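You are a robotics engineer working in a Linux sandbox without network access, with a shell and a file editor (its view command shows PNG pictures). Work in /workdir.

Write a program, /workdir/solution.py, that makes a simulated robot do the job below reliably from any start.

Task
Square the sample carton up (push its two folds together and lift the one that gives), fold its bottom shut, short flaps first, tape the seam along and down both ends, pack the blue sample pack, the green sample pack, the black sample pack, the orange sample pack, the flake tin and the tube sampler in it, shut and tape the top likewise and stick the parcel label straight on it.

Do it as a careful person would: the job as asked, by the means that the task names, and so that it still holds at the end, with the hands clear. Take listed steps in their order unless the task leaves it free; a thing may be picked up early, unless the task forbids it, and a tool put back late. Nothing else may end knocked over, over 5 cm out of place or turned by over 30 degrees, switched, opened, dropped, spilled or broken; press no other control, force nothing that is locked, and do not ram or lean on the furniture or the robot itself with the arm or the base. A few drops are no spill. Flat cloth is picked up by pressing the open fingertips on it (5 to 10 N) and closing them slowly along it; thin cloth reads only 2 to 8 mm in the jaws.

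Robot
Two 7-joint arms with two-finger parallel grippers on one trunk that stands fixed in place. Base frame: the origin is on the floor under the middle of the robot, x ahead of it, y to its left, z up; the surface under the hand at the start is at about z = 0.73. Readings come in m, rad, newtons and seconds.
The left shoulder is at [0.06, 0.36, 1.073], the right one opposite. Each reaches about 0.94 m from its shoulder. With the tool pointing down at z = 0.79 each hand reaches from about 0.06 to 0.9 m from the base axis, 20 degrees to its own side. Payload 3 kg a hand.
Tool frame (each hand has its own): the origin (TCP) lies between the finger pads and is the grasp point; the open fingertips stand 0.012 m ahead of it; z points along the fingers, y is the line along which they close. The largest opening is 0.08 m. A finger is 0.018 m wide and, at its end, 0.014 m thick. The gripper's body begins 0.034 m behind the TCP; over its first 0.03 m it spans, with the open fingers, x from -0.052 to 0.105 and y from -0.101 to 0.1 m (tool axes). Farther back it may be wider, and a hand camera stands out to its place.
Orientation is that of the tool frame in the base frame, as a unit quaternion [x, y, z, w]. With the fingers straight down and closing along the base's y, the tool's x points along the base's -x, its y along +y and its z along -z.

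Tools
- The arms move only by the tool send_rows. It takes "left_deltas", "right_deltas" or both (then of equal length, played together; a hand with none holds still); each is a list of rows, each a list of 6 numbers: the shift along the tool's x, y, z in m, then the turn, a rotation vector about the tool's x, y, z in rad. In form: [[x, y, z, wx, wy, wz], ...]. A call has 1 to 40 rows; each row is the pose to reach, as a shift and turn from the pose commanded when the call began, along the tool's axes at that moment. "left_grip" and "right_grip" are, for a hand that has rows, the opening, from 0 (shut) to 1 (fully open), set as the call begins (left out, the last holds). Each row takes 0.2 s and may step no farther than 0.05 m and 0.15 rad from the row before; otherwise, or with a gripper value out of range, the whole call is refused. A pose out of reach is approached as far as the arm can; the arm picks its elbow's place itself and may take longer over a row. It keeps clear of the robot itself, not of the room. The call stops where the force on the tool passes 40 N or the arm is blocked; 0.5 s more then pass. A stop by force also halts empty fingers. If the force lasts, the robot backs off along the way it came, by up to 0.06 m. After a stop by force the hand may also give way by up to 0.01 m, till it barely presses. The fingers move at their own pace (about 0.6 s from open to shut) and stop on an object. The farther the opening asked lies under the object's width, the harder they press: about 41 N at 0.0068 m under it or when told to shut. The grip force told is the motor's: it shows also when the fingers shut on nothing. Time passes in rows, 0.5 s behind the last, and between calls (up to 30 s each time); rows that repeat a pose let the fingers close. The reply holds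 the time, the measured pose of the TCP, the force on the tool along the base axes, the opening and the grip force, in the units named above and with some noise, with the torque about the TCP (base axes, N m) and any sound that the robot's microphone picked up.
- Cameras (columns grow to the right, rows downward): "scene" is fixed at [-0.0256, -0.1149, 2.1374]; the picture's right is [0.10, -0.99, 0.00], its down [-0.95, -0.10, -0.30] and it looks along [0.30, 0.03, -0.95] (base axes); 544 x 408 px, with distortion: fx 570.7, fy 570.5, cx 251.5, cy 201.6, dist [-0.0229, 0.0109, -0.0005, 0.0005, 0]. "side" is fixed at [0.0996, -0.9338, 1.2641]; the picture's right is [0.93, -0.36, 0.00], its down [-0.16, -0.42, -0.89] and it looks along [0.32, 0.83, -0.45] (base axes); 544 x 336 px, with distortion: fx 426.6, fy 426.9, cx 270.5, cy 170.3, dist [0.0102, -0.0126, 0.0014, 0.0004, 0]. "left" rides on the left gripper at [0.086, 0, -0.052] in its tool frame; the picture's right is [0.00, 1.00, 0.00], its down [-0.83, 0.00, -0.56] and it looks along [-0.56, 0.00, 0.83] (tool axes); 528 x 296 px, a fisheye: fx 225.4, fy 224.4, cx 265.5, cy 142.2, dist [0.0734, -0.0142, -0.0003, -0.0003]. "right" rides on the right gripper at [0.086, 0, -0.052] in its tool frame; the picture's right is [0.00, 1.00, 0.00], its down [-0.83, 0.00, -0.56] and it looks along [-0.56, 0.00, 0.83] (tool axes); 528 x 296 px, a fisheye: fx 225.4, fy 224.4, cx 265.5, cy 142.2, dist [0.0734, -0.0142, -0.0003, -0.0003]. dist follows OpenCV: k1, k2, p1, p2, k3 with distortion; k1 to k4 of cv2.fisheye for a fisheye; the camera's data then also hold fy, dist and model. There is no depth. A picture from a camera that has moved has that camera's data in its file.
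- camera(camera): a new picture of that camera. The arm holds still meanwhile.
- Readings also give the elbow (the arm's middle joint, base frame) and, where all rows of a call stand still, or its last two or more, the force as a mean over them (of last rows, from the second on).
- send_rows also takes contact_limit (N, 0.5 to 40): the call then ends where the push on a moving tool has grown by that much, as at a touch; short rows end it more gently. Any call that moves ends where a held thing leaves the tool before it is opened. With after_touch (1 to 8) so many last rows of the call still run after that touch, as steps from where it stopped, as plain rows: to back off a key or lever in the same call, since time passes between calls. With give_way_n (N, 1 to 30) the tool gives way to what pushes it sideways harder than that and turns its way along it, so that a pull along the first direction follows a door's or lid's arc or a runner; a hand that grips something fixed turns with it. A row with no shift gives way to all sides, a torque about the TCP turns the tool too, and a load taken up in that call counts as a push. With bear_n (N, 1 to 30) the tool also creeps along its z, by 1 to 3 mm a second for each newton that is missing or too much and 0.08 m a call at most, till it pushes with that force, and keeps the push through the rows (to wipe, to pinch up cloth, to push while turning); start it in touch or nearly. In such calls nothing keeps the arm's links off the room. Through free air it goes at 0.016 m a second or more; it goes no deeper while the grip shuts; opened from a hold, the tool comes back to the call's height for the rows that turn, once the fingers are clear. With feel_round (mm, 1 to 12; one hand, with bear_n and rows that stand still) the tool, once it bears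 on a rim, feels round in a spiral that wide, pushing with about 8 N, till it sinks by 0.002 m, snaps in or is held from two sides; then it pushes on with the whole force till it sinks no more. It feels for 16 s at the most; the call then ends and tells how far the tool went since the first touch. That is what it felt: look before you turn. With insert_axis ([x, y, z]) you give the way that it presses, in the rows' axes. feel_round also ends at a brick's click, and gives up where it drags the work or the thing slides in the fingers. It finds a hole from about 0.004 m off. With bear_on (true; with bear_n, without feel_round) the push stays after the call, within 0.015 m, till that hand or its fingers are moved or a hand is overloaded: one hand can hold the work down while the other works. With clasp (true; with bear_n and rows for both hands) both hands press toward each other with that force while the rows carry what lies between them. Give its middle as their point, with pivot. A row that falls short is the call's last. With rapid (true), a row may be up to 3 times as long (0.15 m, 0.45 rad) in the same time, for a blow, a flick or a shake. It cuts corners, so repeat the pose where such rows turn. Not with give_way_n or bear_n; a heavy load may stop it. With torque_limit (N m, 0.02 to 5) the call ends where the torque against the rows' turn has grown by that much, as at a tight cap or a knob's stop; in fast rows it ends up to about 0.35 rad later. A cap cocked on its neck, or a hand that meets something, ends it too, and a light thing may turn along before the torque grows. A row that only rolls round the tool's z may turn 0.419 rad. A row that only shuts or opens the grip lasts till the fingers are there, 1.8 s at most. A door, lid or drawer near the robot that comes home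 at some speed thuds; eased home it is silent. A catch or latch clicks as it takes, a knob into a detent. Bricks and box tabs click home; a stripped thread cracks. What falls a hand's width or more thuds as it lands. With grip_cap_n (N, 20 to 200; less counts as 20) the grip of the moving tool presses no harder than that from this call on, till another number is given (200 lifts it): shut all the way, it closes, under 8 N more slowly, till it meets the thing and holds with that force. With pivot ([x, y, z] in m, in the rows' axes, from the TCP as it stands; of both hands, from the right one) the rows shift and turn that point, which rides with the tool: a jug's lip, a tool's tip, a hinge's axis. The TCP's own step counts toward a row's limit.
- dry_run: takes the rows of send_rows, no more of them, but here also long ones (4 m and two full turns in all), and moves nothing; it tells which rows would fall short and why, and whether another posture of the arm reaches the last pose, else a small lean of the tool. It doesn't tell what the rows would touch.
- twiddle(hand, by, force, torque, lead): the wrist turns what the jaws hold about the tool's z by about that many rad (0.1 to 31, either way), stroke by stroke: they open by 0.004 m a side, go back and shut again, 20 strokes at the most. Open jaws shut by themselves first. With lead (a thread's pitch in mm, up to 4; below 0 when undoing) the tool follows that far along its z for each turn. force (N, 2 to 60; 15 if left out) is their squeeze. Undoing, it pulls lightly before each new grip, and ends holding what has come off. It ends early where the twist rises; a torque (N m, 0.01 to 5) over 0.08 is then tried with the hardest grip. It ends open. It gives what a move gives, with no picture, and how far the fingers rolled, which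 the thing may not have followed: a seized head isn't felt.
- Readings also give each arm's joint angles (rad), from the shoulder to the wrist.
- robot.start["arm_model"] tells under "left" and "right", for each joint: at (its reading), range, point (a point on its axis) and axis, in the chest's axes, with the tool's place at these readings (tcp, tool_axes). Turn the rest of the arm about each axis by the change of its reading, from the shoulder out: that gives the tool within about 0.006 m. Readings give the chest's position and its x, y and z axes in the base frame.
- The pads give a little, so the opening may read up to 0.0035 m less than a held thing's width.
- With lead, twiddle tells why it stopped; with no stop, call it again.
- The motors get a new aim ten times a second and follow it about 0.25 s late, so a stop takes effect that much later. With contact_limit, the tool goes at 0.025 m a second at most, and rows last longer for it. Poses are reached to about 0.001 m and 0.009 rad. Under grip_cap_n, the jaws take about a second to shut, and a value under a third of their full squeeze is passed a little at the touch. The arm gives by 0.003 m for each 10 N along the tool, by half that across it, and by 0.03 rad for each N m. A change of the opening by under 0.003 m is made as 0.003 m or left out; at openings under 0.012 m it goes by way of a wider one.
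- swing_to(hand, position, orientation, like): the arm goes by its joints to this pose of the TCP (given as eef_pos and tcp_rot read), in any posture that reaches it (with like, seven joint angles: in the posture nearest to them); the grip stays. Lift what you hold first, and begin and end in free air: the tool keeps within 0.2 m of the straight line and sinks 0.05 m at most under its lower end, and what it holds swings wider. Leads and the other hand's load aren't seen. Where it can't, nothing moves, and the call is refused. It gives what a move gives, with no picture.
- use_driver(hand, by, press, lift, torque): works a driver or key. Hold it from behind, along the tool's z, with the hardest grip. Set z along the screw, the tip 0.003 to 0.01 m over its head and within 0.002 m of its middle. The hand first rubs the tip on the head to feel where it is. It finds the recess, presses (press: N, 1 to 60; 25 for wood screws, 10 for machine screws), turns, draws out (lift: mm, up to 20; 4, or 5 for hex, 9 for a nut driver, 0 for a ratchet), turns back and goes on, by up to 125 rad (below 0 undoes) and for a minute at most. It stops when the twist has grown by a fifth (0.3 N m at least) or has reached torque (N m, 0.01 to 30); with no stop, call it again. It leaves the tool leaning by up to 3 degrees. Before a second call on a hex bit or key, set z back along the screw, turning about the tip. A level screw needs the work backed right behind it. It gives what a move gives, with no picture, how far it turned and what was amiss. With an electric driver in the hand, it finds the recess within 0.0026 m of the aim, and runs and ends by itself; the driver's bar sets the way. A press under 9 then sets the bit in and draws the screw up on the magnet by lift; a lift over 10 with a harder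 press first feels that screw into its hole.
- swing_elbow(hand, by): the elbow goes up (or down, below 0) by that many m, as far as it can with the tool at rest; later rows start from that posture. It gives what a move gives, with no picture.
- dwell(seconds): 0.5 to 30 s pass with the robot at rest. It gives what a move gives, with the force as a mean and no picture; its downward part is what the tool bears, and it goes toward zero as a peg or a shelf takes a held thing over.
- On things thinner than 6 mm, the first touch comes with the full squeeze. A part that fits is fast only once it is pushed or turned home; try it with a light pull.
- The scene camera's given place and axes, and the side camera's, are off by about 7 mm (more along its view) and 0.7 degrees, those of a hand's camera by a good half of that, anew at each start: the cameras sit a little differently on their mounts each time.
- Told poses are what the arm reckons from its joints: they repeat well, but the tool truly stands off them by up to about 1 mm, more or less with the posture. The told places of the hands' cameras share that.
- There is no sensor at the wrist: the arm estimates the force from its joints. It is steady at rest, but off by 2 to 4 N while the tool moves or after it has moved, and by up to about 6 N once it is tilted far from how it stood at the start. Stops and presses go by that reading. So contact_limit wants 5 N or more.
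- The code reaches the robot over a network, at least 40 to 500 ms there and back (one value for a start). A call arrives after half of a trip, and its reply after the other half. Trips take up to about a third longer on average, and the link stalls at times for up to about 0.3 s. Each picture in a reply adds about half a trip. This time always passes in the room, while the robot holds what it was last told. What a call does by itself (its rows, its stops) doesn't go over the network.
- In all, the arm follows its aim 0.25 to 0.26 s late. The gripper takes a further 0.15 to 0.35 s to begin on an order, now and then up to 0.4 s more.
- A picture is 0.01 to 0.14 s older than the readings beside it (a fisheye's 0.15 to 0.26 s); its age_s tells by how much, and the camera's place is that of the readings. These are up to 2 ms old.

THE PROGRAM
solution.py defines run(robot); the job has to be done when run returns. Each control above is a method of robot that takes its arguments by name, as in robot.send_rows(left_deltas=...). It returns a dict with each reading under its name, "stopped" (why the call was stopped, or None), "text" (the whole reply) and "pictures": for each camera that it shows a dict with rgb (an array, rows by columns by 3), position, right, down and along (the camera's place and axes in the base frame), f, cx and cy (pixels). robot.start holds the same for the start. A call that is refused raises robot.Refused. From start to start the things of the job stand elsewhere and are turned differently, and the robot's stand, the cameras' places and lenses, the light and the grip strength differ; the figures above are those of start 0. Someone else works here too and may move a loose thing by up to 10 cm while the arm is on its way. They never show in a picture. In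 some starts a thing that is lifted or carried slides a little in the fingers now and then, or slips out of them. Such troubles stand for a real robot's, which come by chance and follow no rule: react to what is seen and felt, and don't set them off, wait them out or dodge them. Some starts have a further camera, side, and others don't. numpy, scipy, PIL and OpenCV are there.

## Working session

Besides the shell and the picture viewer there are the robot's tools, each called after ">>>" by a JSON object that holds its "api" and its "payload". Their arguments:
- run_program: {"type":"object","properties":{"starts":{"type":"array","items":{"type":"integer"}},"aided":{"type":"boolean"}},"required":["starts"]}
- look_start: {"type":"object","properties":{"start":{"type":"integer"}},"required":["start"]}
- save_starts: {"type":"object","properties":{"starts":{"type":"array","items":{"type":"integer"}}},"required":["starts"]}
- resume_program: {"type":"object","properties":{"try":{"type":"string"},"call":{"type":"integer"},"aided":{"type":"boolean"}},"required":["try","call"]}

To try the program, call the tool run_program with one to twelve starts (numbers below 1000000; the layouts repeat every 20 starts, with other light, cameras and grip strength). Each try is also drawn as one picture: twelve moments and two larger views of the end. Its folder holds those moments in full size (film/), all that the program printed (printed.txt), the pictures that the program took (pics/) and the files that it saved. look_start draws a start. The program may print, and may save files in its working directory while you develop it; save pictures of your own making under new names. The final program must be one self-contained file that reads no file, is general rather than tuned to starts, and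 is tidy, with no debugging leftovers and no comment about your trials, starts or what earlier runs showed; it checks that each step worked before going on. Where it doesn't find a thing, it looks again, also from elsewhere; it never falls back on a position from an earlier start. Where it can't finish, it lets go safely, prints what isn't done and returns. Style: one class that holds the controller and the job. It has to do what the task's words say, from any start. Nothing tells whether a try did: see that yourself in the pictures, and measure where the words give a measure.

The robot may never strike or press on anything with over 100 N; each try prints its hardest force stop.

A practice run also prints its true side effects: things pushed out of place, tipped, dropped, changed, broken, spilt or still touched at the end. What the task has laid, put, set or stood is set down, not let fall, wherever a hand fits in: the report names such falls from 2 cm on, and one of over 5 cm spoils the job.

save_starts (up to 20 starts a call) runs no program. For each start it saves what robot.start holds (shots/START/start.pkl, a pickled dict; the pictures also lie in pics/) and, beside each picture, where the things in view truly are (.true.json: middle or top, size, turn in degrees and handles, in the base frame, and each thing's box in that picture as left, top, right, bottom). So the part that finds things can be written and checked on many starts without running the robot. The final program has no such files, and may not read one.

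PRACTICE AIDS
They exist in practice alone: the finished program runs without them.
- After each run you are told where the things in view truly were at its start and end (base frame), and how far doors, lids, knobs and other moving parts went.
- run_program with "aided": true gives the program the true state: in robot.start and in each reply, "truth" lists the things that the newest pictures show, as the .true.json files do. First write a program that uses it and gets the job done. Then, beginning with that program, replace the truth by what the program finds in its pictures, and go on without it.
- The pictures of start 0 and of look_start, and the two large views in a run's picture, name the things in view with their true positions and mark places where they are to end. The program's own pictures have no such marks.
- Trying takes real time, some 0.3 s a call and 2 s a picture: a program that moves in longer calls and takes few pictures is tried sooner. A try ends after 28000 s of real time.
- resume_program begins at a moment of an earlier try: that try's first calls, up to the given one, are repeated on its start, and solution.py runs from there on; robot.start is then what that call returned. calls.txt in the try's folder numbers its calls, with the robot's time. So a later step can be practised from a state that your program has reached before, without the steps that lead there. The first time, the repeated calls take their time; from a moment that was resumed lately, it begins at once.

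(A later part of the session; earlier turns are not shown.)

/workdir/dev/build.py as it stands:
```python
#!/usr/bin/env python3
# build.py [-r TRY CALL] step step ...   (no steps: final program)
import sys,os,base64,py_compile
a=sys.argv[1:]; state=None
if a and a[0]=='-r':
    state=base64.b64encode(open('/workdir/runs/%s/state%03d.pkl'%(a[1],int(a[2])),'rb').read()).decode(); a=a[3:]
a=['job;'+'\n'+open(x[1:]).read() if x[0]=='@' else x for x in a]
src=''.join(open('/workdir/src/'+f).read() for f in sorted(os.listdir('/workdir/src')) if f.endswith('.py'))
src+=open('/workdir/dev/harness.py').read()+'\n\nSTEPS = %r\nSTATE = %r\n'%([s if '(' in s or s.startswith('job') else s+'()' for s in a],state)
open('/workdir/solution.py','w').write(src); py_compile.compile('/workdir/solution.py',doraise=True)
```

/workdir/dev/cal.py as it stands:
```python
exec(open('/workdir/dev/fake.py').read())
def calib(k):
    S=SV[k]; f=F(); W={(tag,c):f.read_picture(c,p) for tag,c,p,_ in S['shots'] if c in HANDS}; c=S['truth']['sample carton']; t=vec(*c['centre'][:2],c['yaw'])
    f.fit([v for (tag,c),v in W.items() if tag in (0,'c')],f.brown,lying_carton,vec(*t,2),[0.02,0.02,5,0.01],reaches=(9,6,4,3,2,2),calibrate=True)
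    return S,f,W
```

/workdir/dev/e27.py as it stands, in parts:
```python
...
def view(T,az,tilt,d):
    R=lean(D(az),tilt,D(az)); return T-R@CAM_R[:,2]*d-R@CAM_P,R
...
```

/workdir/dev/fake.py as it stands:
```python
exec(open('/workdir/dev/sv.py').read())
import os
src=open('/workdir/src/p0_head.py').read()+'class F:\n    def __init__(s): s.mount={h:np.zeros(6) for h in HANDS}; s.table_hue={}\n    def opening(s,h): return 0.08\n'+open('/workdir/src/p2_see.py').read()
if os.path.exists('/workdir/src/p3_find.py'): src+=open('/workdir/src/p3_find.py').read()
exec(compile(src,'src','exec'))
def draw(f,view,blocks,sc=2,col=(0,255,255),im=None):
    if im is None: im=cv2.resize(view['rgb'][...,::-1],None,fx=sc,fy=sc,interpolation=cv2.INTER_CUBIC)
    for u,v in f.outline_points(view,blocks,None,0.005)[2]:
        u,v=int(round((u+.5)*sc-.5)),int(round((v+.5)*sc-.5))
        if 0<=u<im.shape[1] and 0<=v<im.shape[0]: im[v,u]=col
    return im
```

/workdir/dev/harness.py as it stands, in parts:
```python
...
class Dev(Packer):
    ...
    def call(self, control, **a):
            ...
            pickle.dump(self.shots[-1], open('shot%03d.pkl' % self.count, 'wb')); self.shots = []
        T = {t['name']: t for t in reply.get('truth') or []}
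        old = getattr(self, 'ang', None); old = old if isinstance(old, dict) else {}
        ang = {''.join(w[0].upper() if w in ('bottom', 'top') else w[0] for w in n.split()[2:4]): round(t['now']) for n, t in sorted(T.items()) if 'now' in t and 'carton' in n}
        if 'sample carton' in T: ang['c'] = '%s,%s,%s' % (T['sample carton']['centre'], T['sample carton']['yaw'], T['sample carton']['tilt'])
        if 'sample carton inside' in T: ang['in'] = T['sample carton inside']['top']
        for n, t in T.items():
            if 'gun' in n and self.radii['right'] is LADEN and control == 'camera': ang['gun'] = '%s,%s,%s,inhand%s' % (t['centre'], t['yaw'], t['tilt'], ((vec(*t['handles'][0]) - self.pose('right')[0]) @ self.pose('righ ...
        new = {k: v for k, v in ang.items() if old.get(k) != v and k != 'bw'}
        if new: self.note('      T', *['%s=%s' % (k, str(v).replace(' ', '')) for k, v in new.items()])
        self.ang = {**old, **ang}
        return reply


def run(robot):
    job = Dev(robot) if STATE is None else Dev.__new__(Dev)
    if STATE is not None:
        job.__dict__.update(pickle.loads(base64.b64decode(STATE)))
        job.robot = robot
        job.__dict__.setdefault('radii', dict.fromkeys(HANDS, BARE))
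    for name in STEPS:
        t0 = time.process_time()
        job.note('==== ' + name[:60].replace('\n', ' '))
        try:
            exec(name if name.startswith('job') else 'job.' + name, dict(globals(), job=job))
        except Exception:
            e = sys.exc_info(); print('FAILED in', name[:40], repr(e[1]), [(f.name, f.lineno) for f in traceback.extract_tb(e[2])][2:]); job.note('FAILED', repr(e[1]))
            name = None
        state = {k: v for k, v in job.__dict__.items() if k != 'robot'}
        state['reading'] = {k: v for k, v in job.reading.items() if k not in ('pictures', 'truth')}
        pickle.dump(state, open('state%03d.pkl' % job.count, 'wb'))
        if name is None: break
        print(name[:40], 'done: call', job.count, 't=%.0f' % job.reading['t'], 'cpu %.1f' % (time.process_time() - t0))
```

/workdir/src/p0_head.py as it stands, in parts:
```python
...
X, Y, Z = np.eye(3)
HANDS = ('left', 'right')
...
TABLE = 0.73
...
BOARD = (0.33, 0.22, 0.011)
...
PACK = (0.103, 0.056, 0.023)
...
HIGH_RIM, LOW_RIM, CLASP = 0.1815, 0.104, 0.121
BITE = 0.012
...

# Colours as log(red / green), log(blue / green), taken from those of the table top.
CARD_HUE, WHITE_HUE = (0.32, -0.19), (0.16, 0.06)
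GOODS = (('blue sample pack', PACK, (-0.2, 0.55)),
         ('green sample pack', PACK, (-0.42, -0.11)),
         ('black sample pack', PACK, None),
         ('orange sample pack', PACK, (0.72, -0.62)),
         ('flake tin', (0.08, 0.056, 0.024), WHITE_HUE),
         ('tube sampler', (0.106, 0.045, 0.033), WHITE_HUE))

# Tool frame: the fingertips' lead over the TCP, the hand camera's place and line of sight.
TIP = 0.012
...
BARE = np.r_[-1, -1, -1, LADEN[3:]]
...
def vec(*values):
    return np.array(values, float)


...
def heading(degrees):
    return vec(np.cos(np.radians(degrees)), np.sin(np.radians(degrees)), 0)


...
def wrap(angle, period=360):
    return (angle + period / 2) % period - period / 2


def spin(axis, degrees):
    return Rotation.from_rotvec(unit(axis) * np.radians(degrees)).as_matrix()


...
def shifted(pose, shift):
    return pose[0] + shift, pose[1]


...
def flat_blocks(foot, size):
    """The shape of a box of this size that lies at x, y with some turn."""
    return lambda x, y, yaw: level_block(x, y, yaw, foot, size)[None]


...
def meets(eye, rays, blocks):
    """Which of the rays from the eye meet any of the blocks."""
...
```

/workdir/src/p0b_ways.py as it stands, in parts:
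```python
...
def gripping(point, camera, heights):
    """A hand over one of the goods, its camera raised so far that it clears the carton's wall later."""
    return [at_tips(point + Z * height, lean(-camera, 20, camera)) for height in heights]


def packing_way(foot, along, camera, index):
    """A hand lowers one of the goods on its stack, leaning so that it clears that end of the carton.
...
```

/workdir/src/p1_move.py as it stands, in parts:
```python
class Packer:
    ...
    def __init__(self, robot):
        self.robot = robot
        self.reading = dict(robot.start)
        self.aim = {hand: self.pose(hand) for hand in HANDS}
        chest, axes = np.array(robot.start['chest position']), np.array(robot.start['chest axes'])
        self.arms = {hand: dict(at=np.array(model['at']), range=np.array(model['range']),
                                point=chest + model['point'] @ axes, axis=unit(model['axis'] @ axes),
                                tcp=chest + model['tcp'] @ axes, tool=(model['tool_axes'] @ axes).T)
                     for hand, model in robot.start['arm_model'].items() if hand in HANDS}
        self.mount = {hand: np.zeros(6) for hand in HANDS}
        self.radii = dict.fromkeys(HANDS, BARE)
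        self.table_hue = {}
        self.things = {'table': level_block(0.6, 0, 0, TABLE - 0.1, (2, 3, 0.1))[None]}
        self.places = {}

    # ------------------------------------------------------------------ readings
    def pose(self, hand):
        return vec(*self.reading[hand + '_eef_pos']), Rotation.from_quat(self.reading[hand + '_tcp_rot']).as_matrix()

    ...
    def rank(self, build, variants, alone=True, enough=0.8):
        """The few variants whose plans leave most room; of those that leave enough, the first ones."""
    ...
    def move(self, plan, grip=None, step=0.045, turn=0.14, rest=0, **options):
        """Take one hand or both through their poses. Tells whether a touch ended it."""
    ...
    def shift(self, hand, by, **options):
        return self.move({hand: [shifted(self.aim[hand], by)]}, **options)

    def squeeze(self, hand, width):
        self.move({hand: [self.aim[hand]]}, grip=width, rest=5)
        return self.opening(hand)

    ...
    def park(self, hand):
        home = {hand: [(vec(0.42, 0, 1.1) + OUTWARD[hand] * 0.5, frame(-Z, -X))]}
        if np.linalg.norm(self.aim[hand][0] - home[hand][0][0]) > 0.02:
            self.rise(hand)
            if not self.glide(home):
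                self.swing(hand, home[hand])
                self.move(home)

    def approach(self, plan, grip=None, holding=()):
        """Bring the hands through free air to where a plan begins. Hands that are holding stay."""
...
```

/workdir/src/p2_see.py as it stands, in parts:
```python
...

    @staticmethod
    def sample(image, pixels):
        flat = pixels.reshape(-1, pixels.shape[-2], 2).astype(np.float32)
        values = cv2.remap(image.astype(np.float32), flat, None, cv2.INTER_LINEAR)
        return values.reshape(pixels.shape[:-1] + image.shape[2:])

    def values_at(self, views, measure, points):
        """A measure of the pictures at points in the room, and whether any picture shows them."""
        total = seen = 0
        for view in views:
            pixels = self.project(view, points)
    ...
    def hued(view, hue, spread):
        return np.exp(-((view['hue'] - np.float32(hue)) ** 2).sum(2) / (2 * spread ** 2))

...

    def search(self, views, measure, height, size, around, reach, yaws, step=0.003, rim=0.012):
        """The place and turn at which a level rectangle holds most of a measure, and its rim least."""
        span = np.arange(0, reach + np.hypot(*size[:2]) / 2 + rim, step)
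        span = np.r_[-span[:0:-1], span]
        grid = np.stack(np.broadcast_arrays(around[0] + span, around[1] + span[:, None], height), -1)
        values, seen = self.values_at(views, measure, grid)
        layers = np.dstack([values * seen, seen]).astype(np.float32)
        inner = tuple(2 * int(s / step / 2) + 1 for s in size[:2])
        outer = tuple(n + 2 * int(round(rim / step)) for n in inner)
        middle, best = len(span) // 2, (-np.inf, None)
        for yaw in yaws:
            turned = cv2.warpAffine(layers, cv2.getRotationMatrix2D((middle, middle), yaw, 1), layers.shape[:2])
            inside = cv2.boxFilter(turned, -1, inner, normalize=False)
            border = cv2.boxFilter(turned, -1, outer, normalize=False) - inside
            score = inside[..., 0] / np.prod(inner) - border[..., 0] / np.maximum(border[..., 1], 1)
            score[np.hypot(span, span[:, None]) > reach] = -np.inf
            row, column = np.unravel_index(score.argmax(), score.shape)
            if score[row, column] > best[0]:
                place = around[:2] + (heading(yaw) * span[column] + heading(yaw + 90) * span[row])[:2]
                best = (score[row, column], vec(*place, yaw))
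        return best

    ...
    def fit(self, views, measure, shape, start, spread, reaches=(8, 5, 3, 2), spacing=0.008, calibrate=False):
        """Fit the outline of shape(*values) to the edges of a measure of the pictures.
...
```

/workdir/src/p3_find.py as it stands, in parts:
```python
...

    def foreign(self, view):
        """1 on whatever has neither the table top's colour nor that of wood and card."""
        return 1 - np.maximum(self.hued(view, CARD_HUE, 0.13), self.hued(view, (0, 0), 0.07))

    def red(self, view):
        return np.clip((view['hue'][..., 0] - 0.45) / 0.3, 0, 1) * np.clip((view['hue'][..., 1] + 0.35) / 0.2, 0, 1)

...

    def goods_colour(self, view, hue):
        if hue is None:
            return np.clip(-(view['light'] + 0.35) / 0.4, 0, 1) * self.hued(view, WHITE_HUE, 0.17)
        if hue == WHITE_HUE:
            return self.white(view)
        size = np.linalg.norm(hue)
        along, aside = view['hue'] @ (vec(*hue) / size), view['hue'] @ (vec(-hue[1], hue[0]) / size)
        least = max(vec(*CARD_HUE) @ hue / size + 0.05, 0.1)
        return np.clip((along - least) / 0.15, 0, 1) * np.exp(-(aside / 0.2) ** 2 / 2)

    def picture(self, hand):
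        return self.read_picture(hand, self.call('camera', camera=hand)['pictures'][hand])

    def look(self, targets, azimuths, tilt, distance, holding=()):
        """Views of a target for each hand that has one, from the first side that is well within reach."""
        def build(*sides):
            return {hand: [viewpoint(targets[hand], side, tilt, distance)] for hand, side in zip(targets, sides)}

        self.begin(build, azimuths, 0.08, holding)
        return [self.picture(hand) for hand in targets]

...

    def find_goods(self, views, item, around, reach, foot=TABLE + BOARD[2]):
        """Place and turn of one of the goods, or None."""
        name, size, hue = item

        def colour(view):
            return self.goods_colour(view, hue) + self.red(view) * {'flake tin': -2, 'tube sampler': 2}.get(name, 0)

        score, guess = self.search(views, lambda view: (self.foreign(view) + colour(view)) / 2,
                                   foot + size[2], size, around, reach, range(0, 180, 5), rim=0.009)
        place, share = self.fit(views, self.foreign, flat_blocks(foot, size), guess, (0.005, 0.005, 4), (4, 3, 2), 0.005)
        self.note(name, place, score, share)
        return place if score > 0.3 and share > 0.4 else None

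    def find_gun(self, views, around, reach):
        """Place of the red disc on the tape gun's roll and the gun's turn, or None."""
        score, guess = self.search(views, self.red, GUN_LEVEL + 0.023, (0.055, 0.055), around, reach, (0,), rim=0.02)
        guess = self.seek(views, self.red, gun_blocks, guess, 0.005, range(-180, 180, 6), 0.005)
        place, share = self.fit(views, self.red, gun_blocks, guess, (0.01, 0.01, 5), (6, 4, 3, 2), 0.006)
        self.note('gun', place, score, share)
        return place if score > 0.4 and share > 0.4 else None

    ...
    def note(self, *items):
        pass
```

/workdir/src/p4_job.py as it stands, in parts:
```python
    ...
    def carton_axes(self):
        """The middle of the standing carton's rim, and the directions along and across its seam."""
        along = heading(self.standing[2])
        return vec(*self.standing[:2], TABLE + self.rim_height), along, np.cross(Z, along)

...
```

View /workdir/v/a.png

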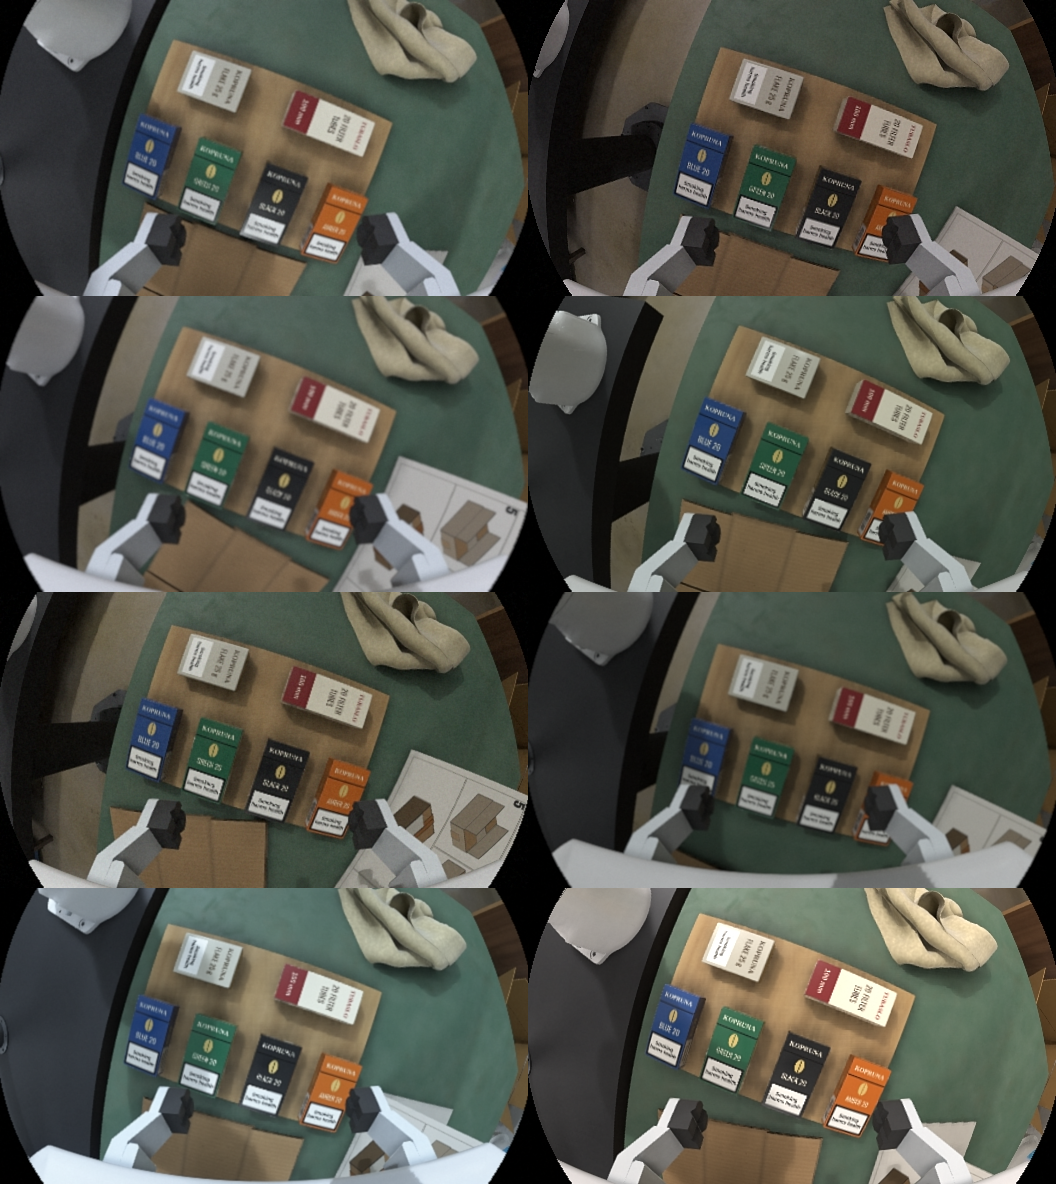

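```bash
cd /workdir && cat > dev/ed.py <<'E'
def sub(f,a,b,n=1):
    f='/workdir/src/'+f; s=open(f).read(); assert s.count(a)>=1,(f,a); open(f,'w').write(s.replace(a,b) if n==0 else s.replace(a,b,n))
def cut(f,a,b,new):
    f='/workdir/src/'+f; s=open(f).read(); i=s.index(a); j=s.index(b,i+1) if b else len(s); open(f,'w').write(s[:i]+new+s[j:])
E
python3 - <<'E'
exec(open('dev/ed.py').read())
sub('p2_see.py','''yaws, step=0.003, rim=0.012):
        """The place and turn at which a level rectangle holds most of a measure, and its rim least."""''','''yaws, step=0.003, rim=0.012, taken=()):
        """The place and turn at which a level rectangle holds most of a measure, and its rim least, away from places taken."""''')
sub('p2_see.py','''            row, column = np.unravel_index(score.argmax(), score.shape)
            if score[row, column] > best[0]:
                place = around[:2] + (heading(yaw) * span[column] + heading(yaw + 90) * span[row])[:2]
                best = (score[row, column], vec(*place, yaw))
''','''            places = around[:2] + heading(yaw)[:2] * span[:, None] + heading(yaw + 90)[:2] * span[:, None, None]
            for place in taken:
                score[np.linalg.norm(places - place[:2], axis=2) < 0.04] = -np.inf
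            if score.max() > best[0]:
                best = (score.max(), vec(*places.reshape(-1, 2)[score.argmax()], yaw))
''')
cut('p3_find.py','    def find_goods','    def find_gun','''    def find_goods(self, views, item, around, reach, foot=None):
        """Place and turn of one of the goods and the height that it lies at, or None."""
        name, size, hue = item

        def looks(view):
            return (self.foreign(view) + self.goods_colour(view, hue)) / 2 + self.red(view) * BANDS.get(name, 0)

        taken = [place for other, place in self.goods.items() if other != name and place is not None]
        score, guess = self.search(views, looks, (foot or TABLE + BOARD[2]) + size[2], size, around, reach, range(0, 180, 5),
                                   rim=0.009, taken=taken)
        if score < 0.3:
            return None
        on_board = meets(vec(*guess[:2], 1), -Z[None], flat_blocks(TABLE, BOARD)(*self.places['board']))[0]
        foot = foot or TABLE + BOARD[2] * on_board
        place, share = self.fit(views, self.foreign, flat_blocks(foot, size), guess, (0.005, 0.005, 4), (4, 3, 2), 0.005)
        self.note(name, place, score, share)
        return np.r_[place, foot] if share > 0.4 else None

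''')
sub('p0_head.py',"""('tube sampler', (0.106, 0.045, 0.033), WHITE_HUE))
""","""('tube sampler', (0.106, 0.045, 0.033), WHITE_HUE))
BANDS = {'flake tin': -1, 'tube sampler': 1}
""")
sub('p1_move.py',"        self.places = {}\n","        self.places, self.goods = {}, {}\n")
E
cat > dev/an8.py <<'E'
exec(open('/workdir/dev/cal.py').read())
F.note=lambda s,*a: setattr(s,'last',a)
for k in SV:
    S,f,W=calib(k); T=[t for t in S['shots'] if t[0]==3 and t[1]=='left'][0][3]
    tr=[t for t in T if t['name'] in('sample pack','flake tin','tube sampler')]
    b=S['truth']['sample board']; f.places={'board':vec(*b['centre'][:2],b['yaw']+90)}; f.goods={}
    out=[]; t0=time.time() if 'time' in dir() else 0
    for item in GOODS[::-1]:
        f.last=None
        p=f.goods[item[0]]=f.find_goods([W[(3,'left')]],item,f.places['board'],0.28)
        if p is None: out.append('%s NONE %s'%(item[0][:5],f.last)); continue
        t=min(tr,key=lambda t:np.hypot(*(p[:2]-t['centre'][:2])))
        out.append('%s:%s %s %.0f s%.2f/%.2f'%(item[0][:5],t['name'][-4:],((p[:2]-t['centre'][:2])*1000).round().astype(int),wrap(p[2]-t['yaw']-90,180),*f.last[2:]))
    print(k,' | '.join(out))
    # what is found when the item is not there
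    out=[]
    for item in GOODS:
        f.goods['x']=f.goods[item[0]]; f.last=None; p=f.find_goods([W[(3,'left')]],item,f.places['board'],0.28)
        out.append('-' if p is None else '%s %s %.2f/%.2f'%(item[0][:5],p.round(2),*f.last[2:]))
    print('    absent',out)
E
time python3 dev/an8.py
```

```text
0 tube :pler [0 0] 1 s0.94/0.99 | flake: tin [2 0] 0 s0.82/0.84 | orang:pack [0 1] 1 s0.44/0.67 | black:pack [ 2 -1] 1 s0.42/0.76 | green:pack [ 2 -2] 0 s0.48/0.86 | blue :pack [1 0] 1 s0.57/0.80
    absent ['-', 'green [ 0.34  0.23 90.42  0.74] 0.30/0.47', '-', '-', 'flake [0.5  0.32 0.2  0.74] 0.40/0.46', '-']
9 tube :pler [-1  2] 0 s0.95/0.78 | flake: tin [1 1] -2 s0.83/0.68 | orang:pack [-1  1] 0 s0.37/0.70 | black NONE ('black sample pack', array([ 0.426,  0.241, 90.   ]), np.float64(0.39981974085470784), 0) | green:pack [-1  0] -1 s0.58/0.68 | blue :pack [0 2] -0 s0.63/0.86
    absent ['-', 'green [ 0.6   0.29 90.22  0.74] 0.33/0.56', '-', '-', 'flake [0.76 0.38 2.27 0.74] 0.38/0.58', 'tube  [0.67 0.38 0.97 0.74] 0.56/0.48']
12 tube :pler [-2  2] 0 s0.88/1.00 | flake: tin [1 1] -1 s0.83/0.72 | orang:pack [-1  3] -0 s0.44/0.66 | black:pack [-1  2] 1 s0.52/0.71 | green:pack [1 7] 1 s0.52/0.77 | blue :pack [-1  2] -0 s0.61/0.81
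    absent ['-', '-', '-', '-', 'flake [0.69 0.33 4.67 0.73] 0.58/0.42', 'tube  [0.7  0.34 3.96 0.73] 0.60/0.46']
13 tube :pler [0 2] 1 s0.84/0.68 | flake: tin [ 0 -2] 0 s0.82/0.76 | orang:pack [1 1] 0 s0.36/0.83 | black:pack [0 2] 1 s0.53/0.71 | green:pack [1 0] -0 s0.56/0.76 | blue :pack [ 2 35] 0 s0.31/0.41
    absent ['-', '-', '-', '-', 'flake [ 0.61  0.45 -1.92  0.74] 0.42/0.60', 'tube  [ 0.53  0.44 -3.31  0.74] 0.50/0.41']
17 tube :pler [-2  2] 0 s0.88/0.92 | flake: tin [-1  2] -1 s0.81/0.66 | orang:pack [-2  1] 1 s0.47/0.82 | black:pack [-2  1] -1 s0.53/0.92 | green:pack [-3  1] 1 s0.56/0.87 | blue :pack [-4  3] -0 s0.58/0.67
    absent ['-', 'green [ 0.59  0.3  92.44  0.74] 0.31/0.60', '-', '-', '-', '-']
4 tube :pler [ 1 -1] -0 s0.84/1.00 | flake: tin [ 0 -1] -0 s0.78/1.00 | orang:pack [ 2 -3] -2 s0.36/0.63 | black:pack [ 1 -3] 1 s0.31/0.76 | green NONE None | blue :pack [-2 -1] 0 s0.53/0.96
    absent ['-', '-', '-', '-', 'flake [0.55 0.33 3.73 0.74] 0.41/0.41', 'tube  [0.46 0.32 2.78 0.74] 0.52/0.48']
5 tube :pler [-1  1] 0 s0.91/0.99 | flake: tin [2 1] -2 s0.80/0.69 | orang:pack [-1  2] -1 s0.56/0.66 | black:pack [-1  2] 0 s0.57/0.85 | green:pack [0 1] 1 s0.54/0.81 | blue :pack [1 2] -0 s0.60/0.91
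    absent ['-', 'green [ 0.34  0.2  91.53  0.74] 0.31/0.52', '-', 'orang [ 0.51  0.2  95.85  0.74] 0.34/0.51', 'flake [0.49 0.29 2.3  0.74] 0.39/0.65', '-']
8 tube :pler [-2  3] 0 s0.93/0.85 | flake: tin [1 0] -1 s0.79/0.50 | orang:pack [-1  2] -0 s0.54/0.64 | black:pack [-2  2] 0 s0.54/0.83 | green:pack [0 1] -0 s0.54/0.66 | blue :pack [0 2] -0 s0.60/0.67
    absent ['-', 'green [ 0.33  0.26 88.95  0.74] 0.31/0.40', '-', '-', 'flake [ 0.49  0.35 -1.21  0.74] 0.43/0.65', '-']
real	0m27.851s
user	0m27.951s
sys	0m0.096s
```

```bash
cd /workdir && cat > dev/an9.py <<'E'
exec(open('/workdir/dev/cal.py').read())
pts={'blue':(0,(0,0.02)),'green':(1,(0,0.02)),'black':(2,(0,0.02)),'orange':(3,(0,0.02))}
for k in SV:
    S,f,W=calib(k); T=[t for t in S['shots'] if t[0]==3 and t[1]=='left'][0][3]; v=W[(3,'left')]
    packs=sorted([t for t in T if t['name']=='sample pack'],key=lambda t:t['centre'][0]); D={t['name']:t for t in T}
    def med(c,z,dx,dy):
        P=np.array([[(c[0]+x,c[1]+y,z) for x in dx] for y in dy])
        return np.round([np.median(f.values_at([v],m,P)[0]) for m in (lambda v:v['hue'][...,0],lambda v:v['hue'][...,1],lambda v:v['light'])],2)
    L=np.linspace
    row=[med(p['centre'],0.764,L(-.022,.022,9),L(-0.005,.04,9)) for p in packs]
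    row.append(med(packs[1]['centre'],0.764,L(-.02,.02,9),L(-0.045,-.025,9)))
    row.append(med(D['flake tin']['centre'],0.765,L(0,.035,9),L(-0.02,.02,9)))
    row.append(med(D['tube sampler']['centre'],0.774,L(-.05,-.03,9),L(-0.02,.02,9)))
    row.append(med(D['tube sampler']['centre'],0.774,L(-.01,.05,9),L(-0.02,.02,9)))
    row.append(med(D['tube sampler']['centre'],0.741,L(-.09,-.07,9),L(-0.02,.02,9)))
    print('%2d'%k,' | '.join('%5.2f %5.2f %5.2f'%tuple(r) for r in row))
E
echo "   blue                green               black               orange              label              tin                 band                cream               board"; python3 dev/an9.py
```

```text
   blue                green               black               orange              label              tin                 band                cream               board
 0 -0.12  0.54 -0.41 | -0.29 -0.10 -0.02 |  0.18  0.13 -0.55 |  0.45 -0.19  0.00 |  0.18  0.12  0.49 |  0.20  0.07  0.56 |  0.88  0.13 -0.52 |  0.21  0.06  0.72 |  0.36 -0.16  0.22
 9 -0.18  0.60 -0.26 | -0.38 -0.11 -0.04 |  0.18  0.13 -0.80 |  0.00  0.00  0.00 |  0.17  0.13  0.63 |  0.19  0.07  0.61 |  1.01  0.14 -0.63 |  0.21  0.05  0.72 |  0.37 -0.17  0.21
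12 -0.13  0.55 -0.21 | -0.37 -0.10 -0.05 |  0.18  0.14 -0.73 |  0.52 -0.21  0.00 |  0.17  0.12  0.62 |  0.19  0.07  0.61 |  0.87  0.15 -0.48 |  0.21  0.05  0.73 |  0.36 -0.16  0.24
13 -0.18  0.60 -0.22 | -0.39 -0.11 -0.02 |  0.18  0.15 -0.79 |  0.00  0.00  0.00 |  0.18  0.13  0.71 |  0.20  0.08  0.64 |  1.01  0.15 -0.60 |  0.22  0.06  0.74 |  0.37 -0.17  0.24
17 -0.14  0.58 -0.19 | -0.37 -0.12 -0.01 |  0.19  0.13 -0.78 |  0.58 -0.35  0.00 |  0.18  0.13  0.63 |  0.20  0.07  0.65 |  0.90  0.14 -0.49 |  0.21  0.05  0.73 |  0.37 -0.16  0.26
 4 -0.05  0.51 -0.29 | -0.31 -0.10 -0.07 |  0.19  0.12 -0.72 |  0.00  0.00  0.00 |  0.18  0.13  0.62 |  0.20  0.07  0.61 |  0.89  0.13 -0.45 |  0.22  0.06  0.76 |  0.37 -0.17  0.23
 5 -0.16  0.56 -0.47 | -0.32 -0.10 -0.11 |  0.15  0.14 -0.75 |  0.70 -0.52 -0.01 |  0.17  0.11  0.38 |  0.18  0.05  0.49 |  0.83  0.15 -0.45 |  0.20  0.04  0.69 |  0.33 -0.17  0.23
 8 -0.11  0.55 -0.42 | -0.33 -0.10 -0.06 |  0.18  0.15 -0.77 |  0.73 -0.54 -0.03 |  0.18  0.13  0.38 |  0.19  0.08  0.60 |  0.83  0.16 -0.40 |  0.16  0.07  0.74 |  0.35 -0.16  0.26
```

```bash
cd /workdir && grep -n "foreign\|goods_colour\|WHITE_HUE\|GOODS" src/*.py && python3 - <<'E'
exec(open('dev/ed.py').read())
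cut('p0_head.py','# Colours as log','# Tool frame','''# Colours as log(red / green), log(blue / green) and log(green), taken from those of the table top.
CARD_HUE, WHITE_HUE = (0.32, -0.19), (0.16, 0.06)
PAINTS = {'table': (0, 0, -0.1), 'card': (0.35, -0.17, 0), 'white': (0.18, 0.09, 0.55), 'blue': (-0.13, 0.56, -0.3),
          'green': (-0.36, -0.1, 0), 'black': (0.18, 0.14, -0.75), 'orange': (0.75, -0.55, 0), 'wine': (0.88, 0.14, -0.5)}

# The goods: name, size, the paint that marks each besides white, and the least share of its top that shows this paint.
GOODS = (('blue sample pack', PACK, 'blue', 0.3), ('green sample pack', PACK, 'green', 0.3),
         ('black sample pack', PACK, 'black', 0.3), ('orange sample pack', PACK, 'orange', 0.3),
         ('flake tin', (0.08, 0.056, 0.024), 'white', 0.7), ('tube sampler', (0.106, 0.045, 0.033), 'wine', 0.12))

''')
cut('p3_find.py','    def foreign','    def red','''    @staticmethod
    def painted(view, *paints):
        """1 where the nearest of the known colours is one of these."""
        if 'paints' not in view:
            apart = (np.dstack([view['hue'], view['light']])[:, :, None] - np.float32([*PAINTS.values()])) * (1, 1, 0.25)
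            nearness = np.exp(-(apart ** 2).sum(3) / 0.03) + 1e-30
            view['paints'] = dict(zip(PAINTS, np.moveaxis(nearness / nearness.sum(2, keepdims=True), 2, 0)))
        return sum(view['paints'][paint] for paint in set(paints))

''')
cut('p3_find.py','    def goods_colour','    def picture','')
cut('p3_find.py','    def find_goods','    def find_gun','''    def find_goods(self, views, item, around, reach, foot=None):
        """Place and turn of one of the goods and the height that it lies at, or None."""
        name, size, paint, least = item

        def looks(view):
            return self.painted(view, paint, 'white') + self.painted(view, paint) * 0.15 / least * (paint != 'white')

        taken = [place for other, place in self.goods.items() if other != name and place is not None]
        score, guess = self.search(views, looks, (foot or TABLE + BOARD[2]) + size[2], size, around, reach, range(0, 180, 5),
                                   rim=0.009, taken=taken)
        on_board = meets(vec(*guess[:2], 1), -Z[None], flat_blocks(TABLE, BOARD)(*self.places['board']))[0]
        foot = foot or TABLE + BOARD[2] * on_board
        place, share = self.fit(views, lambda view: 1 - self.painted(view, 'table', 'card'), flat_blocks(foot, size), guess,
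                                (0.005, 0.005, 4), (4, 3, 2), 0.005)
        top = vec(*place[:2], foot + size[2]) + np.array(list(product(*np.outer(size[:2], np.linspace(-0.45, 0.45, 12)), [0]))) @ spin(Z, -place[2])
        marked = self.values_at(views, lambda view: self.painted(view, paint), top)[0].mean()
        self.note(name, place, score, share, marked)
        return np.r_[place, foot] if score > 0.5 and share > 0.4 and marked > least else None

''')
E
sed -i 's|s%.2f/%.2f|s%.2f/%.2f/%.2f|; s|%s %.2f/%.2f|%s %.2f/%.2f/%.2f|; s|else .-. if||' dev/an8.py; sed -i "s|out.append('-' if p is None else|out.append('(%.2f/%.2f/%.2f)'%f.last[2:] if p is None else|" dev/an8.py; time python3 dev/an8.py
```

```text
src/p0_head.py:40:CARD_HUE, WHITE_HUE = (0.32, -0.19), (0.16, 0.06)
src/p0_head.py:41:GOODS = (('blue sample pack', PACK, (-0.2, 0.55)),
src/p0_head.py:45:         ('flake tin', (0.08, 0.056, 0.024), WHITE_HUE),
src/p0_head.py:46:         ('tube sampler', (0.106, 0.045, 0.033), WHITE_HUE))
src/p0b_ways.py:171:    (_, width, height), second = GOODS[index][1], index % 2
src/p3_find.py:20:    def foreign(self, view):
src/p3_find.py:28:        return np.clip(view['light'] / 0.4, 0, 1.2) * self.hued(view, WHITE_HUE, 0.2)
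src/p3_find.py:30:    def goods_colour(self, view, hue):
src/p3_find.py:32:            return np.clip(-(view['light'] + 0.35) / 0.4, 0, 1) * self.hued(view, WHITE_HUE, 0.17)
src/p3_find.py:33:        if hue == WHITE_HUE:
src/p3_find.py:86:            return (self.foreign(view) + self.goods_colour(view, hue)) / 2 + self.red(view) * BANDS.get(name, 0)
src/p3_find.py:95:        place, share = self.fit(views, self.foreign, flat_blocks(foot, size), guess, (0.005, 0.005, 4), (4, 3, 2), 0.005)
0 tube :pler [3 0] 2 s1.10/0.73/0.20 | flake: tin [2 0] 1 s0.75/0.84/0.87 | orang:pack [2 8] -0 s0.68/0.55/0.32 | black:pack [ 2 -2] 2 s0.83/0.64/0.47 | green:pack [ 5 -5] 1 s0.73/0.56/0.36 | blue :pack [2 0] 1 s0.95/0.73/0.55
    absent ['(0.49/0.32/0.54)', '(0.41/0.21/0.39)', '(0.50/0.27/0.44)', '(0.32/0.15/0.00)', '(0.33/0.18/0.55)', '(0.72/0.37/0.29)']
9 tube :pler [0 2] 1 s1.09/0.72/0.20 | flake: tin [1 1] -2 s0.75/0.67/0.88 | orang NONE ('orange sample pack', array([  0.7547,   0.3732, 180.3855]), np.float64(0.34110125036616074), np.float64(0.2465753424657534), np.float64(2.0330506902556412e-05)) | black:pack [-1  0] 1 s0.94/0.57/0.60 | green:pack [-2  8] -1 s0.87/0.44/0.46 | blue :pack [1 2] 0 s0.98/0.59/0.61
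    absent ['(0.52/0.24/0.54)', '(0.34/0.29/0.37)', '(0.58/0.00/0.86)', '(0.34/0.25/0.00)', '(0.34/0.23/0.56)', 'tube  [0.67 0.38 2.45 0.74] 0.72/0.41/0.21']
12 tube :pler [-3  1] 1 s1.01/0.71/0.22 | flake: tin [0 2] 0 s0.74/0.53/0.88 | orang:pack [0 8] -1 s0.65/0.56/0.32 | black:pack [-1  6] 3 s0.87/0.55/0.46 | green:pack [-4 -3] -2 s0.81/0.52/0.38 | blue :pack [1 2] -1 s0.96/0.77/0.55
    absent ['(0.52/0.42/0.00)', '(0.49/0.42/0.00)', '(0.49/0.42/0.03)', '(0.52/0.42/0.00)', '(0.50/0.33/0.76)', '(0.61/0.25/0.20)']
13 tube :pler [0 1] 2 s1.00/0.62/0.21 | flake: tin [ 0 -2] 0 s0.75/0.76/0.90 | orang NONE ('orange sample pack', array([ 0.6339,  0.3706, 15.    ]), np.float64(0.3874607524141333), 0, np.float64(0.293562552116489)) | black:pack [0 2] 2 s0.88/0.66/0.56 | green:pack [ 0 -3] 0 s0.86/0.44/0.46 | blue :pack [2 1] -1 s1.00/0.96/0.57
    absent ['(0.51/0.39/0.54)', '(0.50/0.35/0.45)', '(0.46/0.27/0.24)', '(0.39/0.00/0.29)', '(0.35/0.21/0.51)', '(0.67/0.32/0.23)']
17 tube :pler [-2  1] 1 s1.05/0.64/0.21 | flake: tin [-2  2] -1 s0.74/0.64/0.90 | orang:pack [-1  0] -0 s0.75/0.59/0.42 | black:pack [-2  0] -0 s0.92/0.80/0.59 | green:pack [-6 -2] -4 s0.87/0.52/0.44 | blue :pack [-2  2] -1 s0.99/0.86/0.55
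    absent ['(0.53/0.32/0.00)', '(0.52/0.32/0.00)', '(0.55/0.00/0.78)', '(0.53/0.32/0.00)', '(0.52/0.26/0.80)', '(0.66/0.23/0.20)']
4 tube :pler [ 1 -1] 0 s1.02/0.99/0.21 | flake: tin [ 0 -1] -0 s0.72/1.00/0.89 | orang NONE ('orange sample pack', array([  0.5414,   0.3246, 172.6095]), np.float64(0.367618845167913), np.float64(0.18571428571428572), np.float64(1.9471122294346965e-05)) | black:pack [ 1 -5] -0 s0.91/0.51/0.56 | green:pack [-1  3] -1 s0.83/0.49/0.41 | blue :pack [-1 -1] -0 s0.87/0.91/0.53
    absent ['(0.50/0.35/0.54)', '(0.36/0.19/0.00)', '(0.48/0.19/0.44)', '(0.37/0.19/0.00)', '(0.37/0.17/0.58)', 'tube  [0.46 0.32 3.73 0.74] 0.71/0.48/0.27']
5 tube :pler [1 1] 2 s1.04/0.61/0.20 | flake: tin [2 1] -2 s0.66/0.67/0.81 | orang NONE ('orange sample pack', array([ 0.5128,  0.1714, 90.2256]), np.float64(0.8301198394787043), np.float64(0.3793103448275862), np.float64(0.4350319213377818)) | black:pack [0 1] 0 s0.89/0.77/0.55 | green:pack [-3  8] -3 s0.78/0.41/0.40 | blue :pack [1 2] -0 s0.95/0.81/0.55
    absent ['blue  [ 0.25  0.19 92.7   0.74] 0.52/0.42/0.53', '(0.32/0.24/0.33)', '(0.49/0.00/0.83)', '(0.83/0.38/0.44)', '(0.31/0.10/0.52)', '(0.63/0.22/0.22)']
8 tube :pler [0 2] 2 s1.06/0.61/0.20 | flake: tin [1 0] -1 s0.73/0.48/0.89 | orang:pack [0 9] -1 s0.83/0.41/0.44 | black:pack [-1  1] -0 s0.92/0.77/0.60 | green:pack [ 3 -2] 0 s0.80/0.48/0.42 | blue :pack [1 2] -1 s0.96/0.86/0.56
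    absent ['(0.52/0.37/0.53)', '(0.48/0.35/0.43)', '(0.48/0.34/0.28)', '(0.35/0.19/0.37)', '(0.32/0.13/0.56)', '(0.66/0.32/0.20)']
real	0m27.776s
user	0m27.576s
sys	0m0.368s
```

```bash
cd /workdir && python3 - <<'E'
exec(open('dev/ed.py').read())
sub('p3_find.py','''    def red(self''','''    def foreign(self, view):
        """1 on whatever has neither the table top's colour nor that of wood and card."""
        return 1 - np.maximum(self.hued(view, CARD_HUE, 0.13), self.hued(view, (0, 0), 0.07))

    def red(self''')
sub('p3_find.py','''self.fit(views, lambda view: 1 - self.painted(view, 'table', 'card'), flat_blocks(foot, size), guess,
                                (0.005''','self.fit(views, self.foreign, flat_blocks(foot, size), guess, (0.005')
sub('p3_find.py','score > 0.5 and share > 0.4','score > 0.58 and share > 0.45')
sub('p0_head.py',"', 0.3)","', 0.25)",0)
E
time python3 dev/an8.py | cut -c1-330
```

```text
0 tube :pler [0 0] 1 s1.10/0.99/0.23 | flake: tin [2 0] 0 s0.75/0.84/0.87 | orang:pack [0 1] 1 s0.72/0.67/0.32 | black:pack [ 2 -1] 1 s0.86/0.76/0.46 | green:pack [ 2 -2] 0 s0.77/0.86/0.38 | blue :pack [1 0] 1 s1.01/0.80/0.52
    absent ['(0.53/0.32/0.53)', '(0.42/0.47/0.39)', '(0.51/0.00/0.77)', '(0.36/0.27/0.34)', '(0.35/0.30/0.52)', '(0.67/0.33/0.21)']
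9 tube :pler [-1  2] 0 s1.09/0.78/0.20 | flake: tin [1 1] -2 s0.75/0.68/0.88 | orang NONE ('orange sample pack', array([0.7478, 0.3814, 9.6279]), np.float64(0.3532630000347482), np.float64(0.25), np.float64(1.81277970672199e-05)) | black:pack [-1  1] 0 s0.98/0.70/0.61 | green:pack [-1  0] -1 s0.91/0.68/0.49 | blue :pack [0 2] -0
    absent ['(0.57/0.26/0.55)', '(0.51/0.56/0.50)', '(0.63/0.00/0.85)', '(0.35/0.25/0.00)', '(0.34/0.58/0.54)', 'tube  [0.67 0.38 0.97 0.74] 0.72/0.48/0.20']
12 tube :pler [-2  2] 0 s1.01/1.00/0.20 | flake: tin [1 1] -1 s0.74/0.72/0.89 | orang:pack [-1  3] -0 s0.69/0.64/0.33 | black:pack [-1  2] 1 s0.91/0.71/0.51 | green:pack [1 0] 1 s0.85/0.79/0.42 | blue :pack [-1  2] -0 s1.00/0.81/0.51
    absent ['(0.52/0.37/0.52)', '(0.49/0.50/0.00)', '(0.49/0.50/0.03)', '(0.52/0.50/0.00)', '(0.50/0.42/0.72)', 'tube  [ 0.5   0.38 -1.76  0.74] 0.61/0.46/0.19']
13 tube :pler [0 2] 1 s1.00/0.68/0.21 | flake: tin [ 0 -2] 0 s0.75/0.76/0.90 | orang NONE ('orange sample pack', array([ 0.6339,  0.3706, 15.    ]), np.float64(0.4136942196049188), 0, np.float64(0.293562552116489)) | black:pack [0 2] 1 s0.92/0.71/0.56 | green:pack [1 0] -0 s0.91/0.76/0.51 | blue :pack [1 1] 0 s1.05/0.83/0.53
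    absent ['(0.52/0.41/0.54)', '(0.46/0.55/0.49)', '(0.48/0.27/0.29)', '(0.41/0.00/0.29)', '(0.35/0.60/0.58)', '(0.67/0.41/0.21)']
17 tube :pler [-2  2] 0 s1.05/0.92/0.22 | flake: tin [-1  2] -1 s0.74/0.66/0.90 | orang:pack [-2  1] 1 s0.79/0.82/0.41 | black:pack [-2  1] -1 s0.97/0.92/0.56 | green:pack [-3  1] 1 s0.92/0.87/0.48 | blue :pack [-4  3] -0 s1.04/0.67/0.52
    absent ['(0.53/0.32/0.00)', '(0.52/0.32/0.00)', '(0.60/0.00/0.77)', '(0.53/0.32/0.00)', '(0.52/0.26/0.80)', '(0.66/0.33/0.20)']
4 tube :pler [ 1 -1] -0 s1.02/1.00/0.21 | flake: tin [ 0 -1] -0 s0.72/1.00/0.89 | orang NONE ('orange sample pack', array([  0.5391,   0.326 , 170.9538]), np.float64(0.3676176457252718), np.float64(0.18571428571428572), np.float64(1.8422070177405348e-05)) | black:pack [ 2 -3] -2 s0.96/0.63/0.55 | green:pack [ 1 -3] 1 s0.87/0.78/
    absent ['(0.51/0.42/0.52)', '(0.45/0.50/0.44)', '(0.51/0.22/0.47)', '(0.37/0.19/0.00)', '(0.37/0.29/0.54)', 'tube  [0.46 0.32 2.78 0.74] 0.71/0.48/0.28']
5 tube :pler [-1  1] 0 s1.04/0.99/0.22 | flake: tin [2 1] -2 s0.66/0.69/0.81 | orang:pack [-1  2] -0 s0.87/0.67/0.44 | black:pack [-1  2] 0 s0.94/0.85/0.54 | green:pack [0 1] 1 s0.82/0.83/0.42 | blue :pack [1 2] -0 s1.00/0.91/0.53
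    absent ['(0.56/0.39/0.53)', '(0.47/0.59/0.43)', '(0.53/0.19/0.75)', '(0.51/0.51/0.47)', '(0.33/0.65/0.51)', '(0.61/0.37/0.21)']
8 tube :pler [-2  3] 0 s1.06/0.85/0.23 | flake: tin [1 0] -1 s0.73/0.50/0.89 | orang:pack [-1  8] -0 s0.87/0.57/0.49 | black:pack [-2  2] 0 s0.97/0.83/0.57 | green:pack [0 1] -0 s0.84/0.66/0.44 | blue :pack [0 2] -0 s1.01/0.67/0.52
    absent ['(0.56/0.31/0.51)', '(0.49/0.40/0.42)', '(0.50/0.32/0.28)', '(0.37/0.41/0.42)', '(0.33/0.63/0.52)', '(0.63/0.33/0.21)']
real	0m28.332s
user	0m28.193s
sys	0m0.312s
```

```bash
cd /workdir && cat > src/p4c_pack.py <<'E'

    # ------------------------------------------------------------------ packing

    def see_goods(self, items, around, distance=0.33):
        """Look down on a place and find goods there."""
        views = self.look({'left': vec(*around[:2], TABLE)}, zip((110, 145, 180)), -30, distance)
        for item in items:
            self.goods[item[0]] = self.find_goods(views, item, around, 0.75 * distance)

    def take_goods(self, index):
        """Look at one of the goods from over it, take it and lift it. Gives the way down to its stack."""
        def grip(turn, heights):
            x, y, yaw, level = self.goods[name]
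            return gripping(vec(x, y, level + size[2]), heading(yaw + turn), heights)

        def build(turn, side):
            return {'left': grip(turn, (0.12, -BITE, 0.21)) + packing_way(rim - Z * LOW_RIM, along, across * side, index)}

        name, size, *_ = item = GOODS[index]
        rim, along, across = self.carton_axes()
        for attempt in range(6):
            if self.goods.get(name) is None:
                self.see_goods([item], self.places['board'] + (0, -0.06 * attempt, 0), 0.33 + 0.02 * attempt)
                continue
            known = self.goods[name]
            turn, side = self.rank(build, sorted(product((0, 180), (1, -1)), key=lambda v: -heading(known[2] + v[0]) @ across * v[1]))[0]
            self.approach(build(turn, side), 0.08)
            place = self.goods[name] = self.find_goods([self.picture('left')], item, known, 0.12)
            if place is None:
                continue
            place[2] = known[2] + wrap(place[2] - known[2], 180)
            if np.linalg.norm(place[:2] - known[:2]) > 0.025 or abs(place[2] - known[2]) > 15:
                continue
            self.move({'left': grip(turn, [0.02])}, size[1] + 0.018, 0.03, rest=1)
            blocked = self.move({'left': grip(turn, [-BITE])}, step=0.005, contact_limit=8)
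            if not blocked and abs(self.squeeze('left', 0) - size[1]) < 0.006:
                self.move({'left': grip(turn, [0.01])}, step=0.008)
                self.move({'left': grip(turn, [0.21])}, step=0.03)
                return build(turn, side)['left'][3:]
            self.squeeze('left', size[1] + 0.018)
            self.shift('left', Z * 0.1)
        raise RuntimeError(f'the {name} could not be taken')

    def pack_one(self, index):
        name, size, *_ = item = GOODS[index]
        way = self.take_goods(index)
        self.approach({'left': way})
        self.picture('left')
        self.move({'left': way[1:2]}, step=0.03, rest=1)
        self.move({'left': way[2:]}, step=0.005, contact_limit=7)
        self.note('short', self.pose('left')[0] - way[-1][0])
        self.squeeze('left', size[1] + 0.013)
        self.move({'left': way[2::-1]}, step=0.025)
        self.move({'left': [shifted(way[0], Z * 0.03)]}, 0.08, rest=3)
        self.picture('left')

    def pack(self):
        """Put the goods in, in their order, on two stacks."""
        self.park('right')
        self.see_goods(GOODS[::-1], self.places['board'])
        for index in range(len(GOODS)):
            self.pack_one(index)
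E
python3 - <<'E'
s=open('dev/harness.py').read()
s=s.replace("""        new = {k: v""","""        for t in reply.get('truth') or []:
            if t['name'] in ('sample pack', 'flake tin', 'tube sampler') and hasattr(self, 'standing') and self.goods:
                rim, al, ac = self.carton_axes(); d = vec(*t['centre']) - rim
                if np.hypot(*d[:2]) < 0.14: ang['%s%d%+d' % (t['name'][-4:], round((d[2] + 0.086) / 0.023), np.sign(d @ al))] = '%.3f,%.3f,%.3f,y%.0f,t%d' % (d @ al, d @ ac, t['centre'][2], wrap(t['yaw'] - self.standing[2], 180), t['tilt'])
            if t['name'] == 'parcel label' and t['centre'][1] > -0.45: ang['label'] = '%s,%s,%s' % (t['centre'], t['yaw'], t['tilt'])
        new = {k: v""")
s=s.replace("        job.__dict__.setdefault('radii', dict.fromkeys(HANDS, BARE))\n","        job.__dict__.setdefault('radii', dict.fromkeys(HANDS, BARE)); job.__dict__.setdefault('goods', {})\n")
open('dev/harness.py','w').write(s)
E
python3 dev/build.py -r 063_start6 169 spread_long_flaps pack
```

```text
(no output)
```

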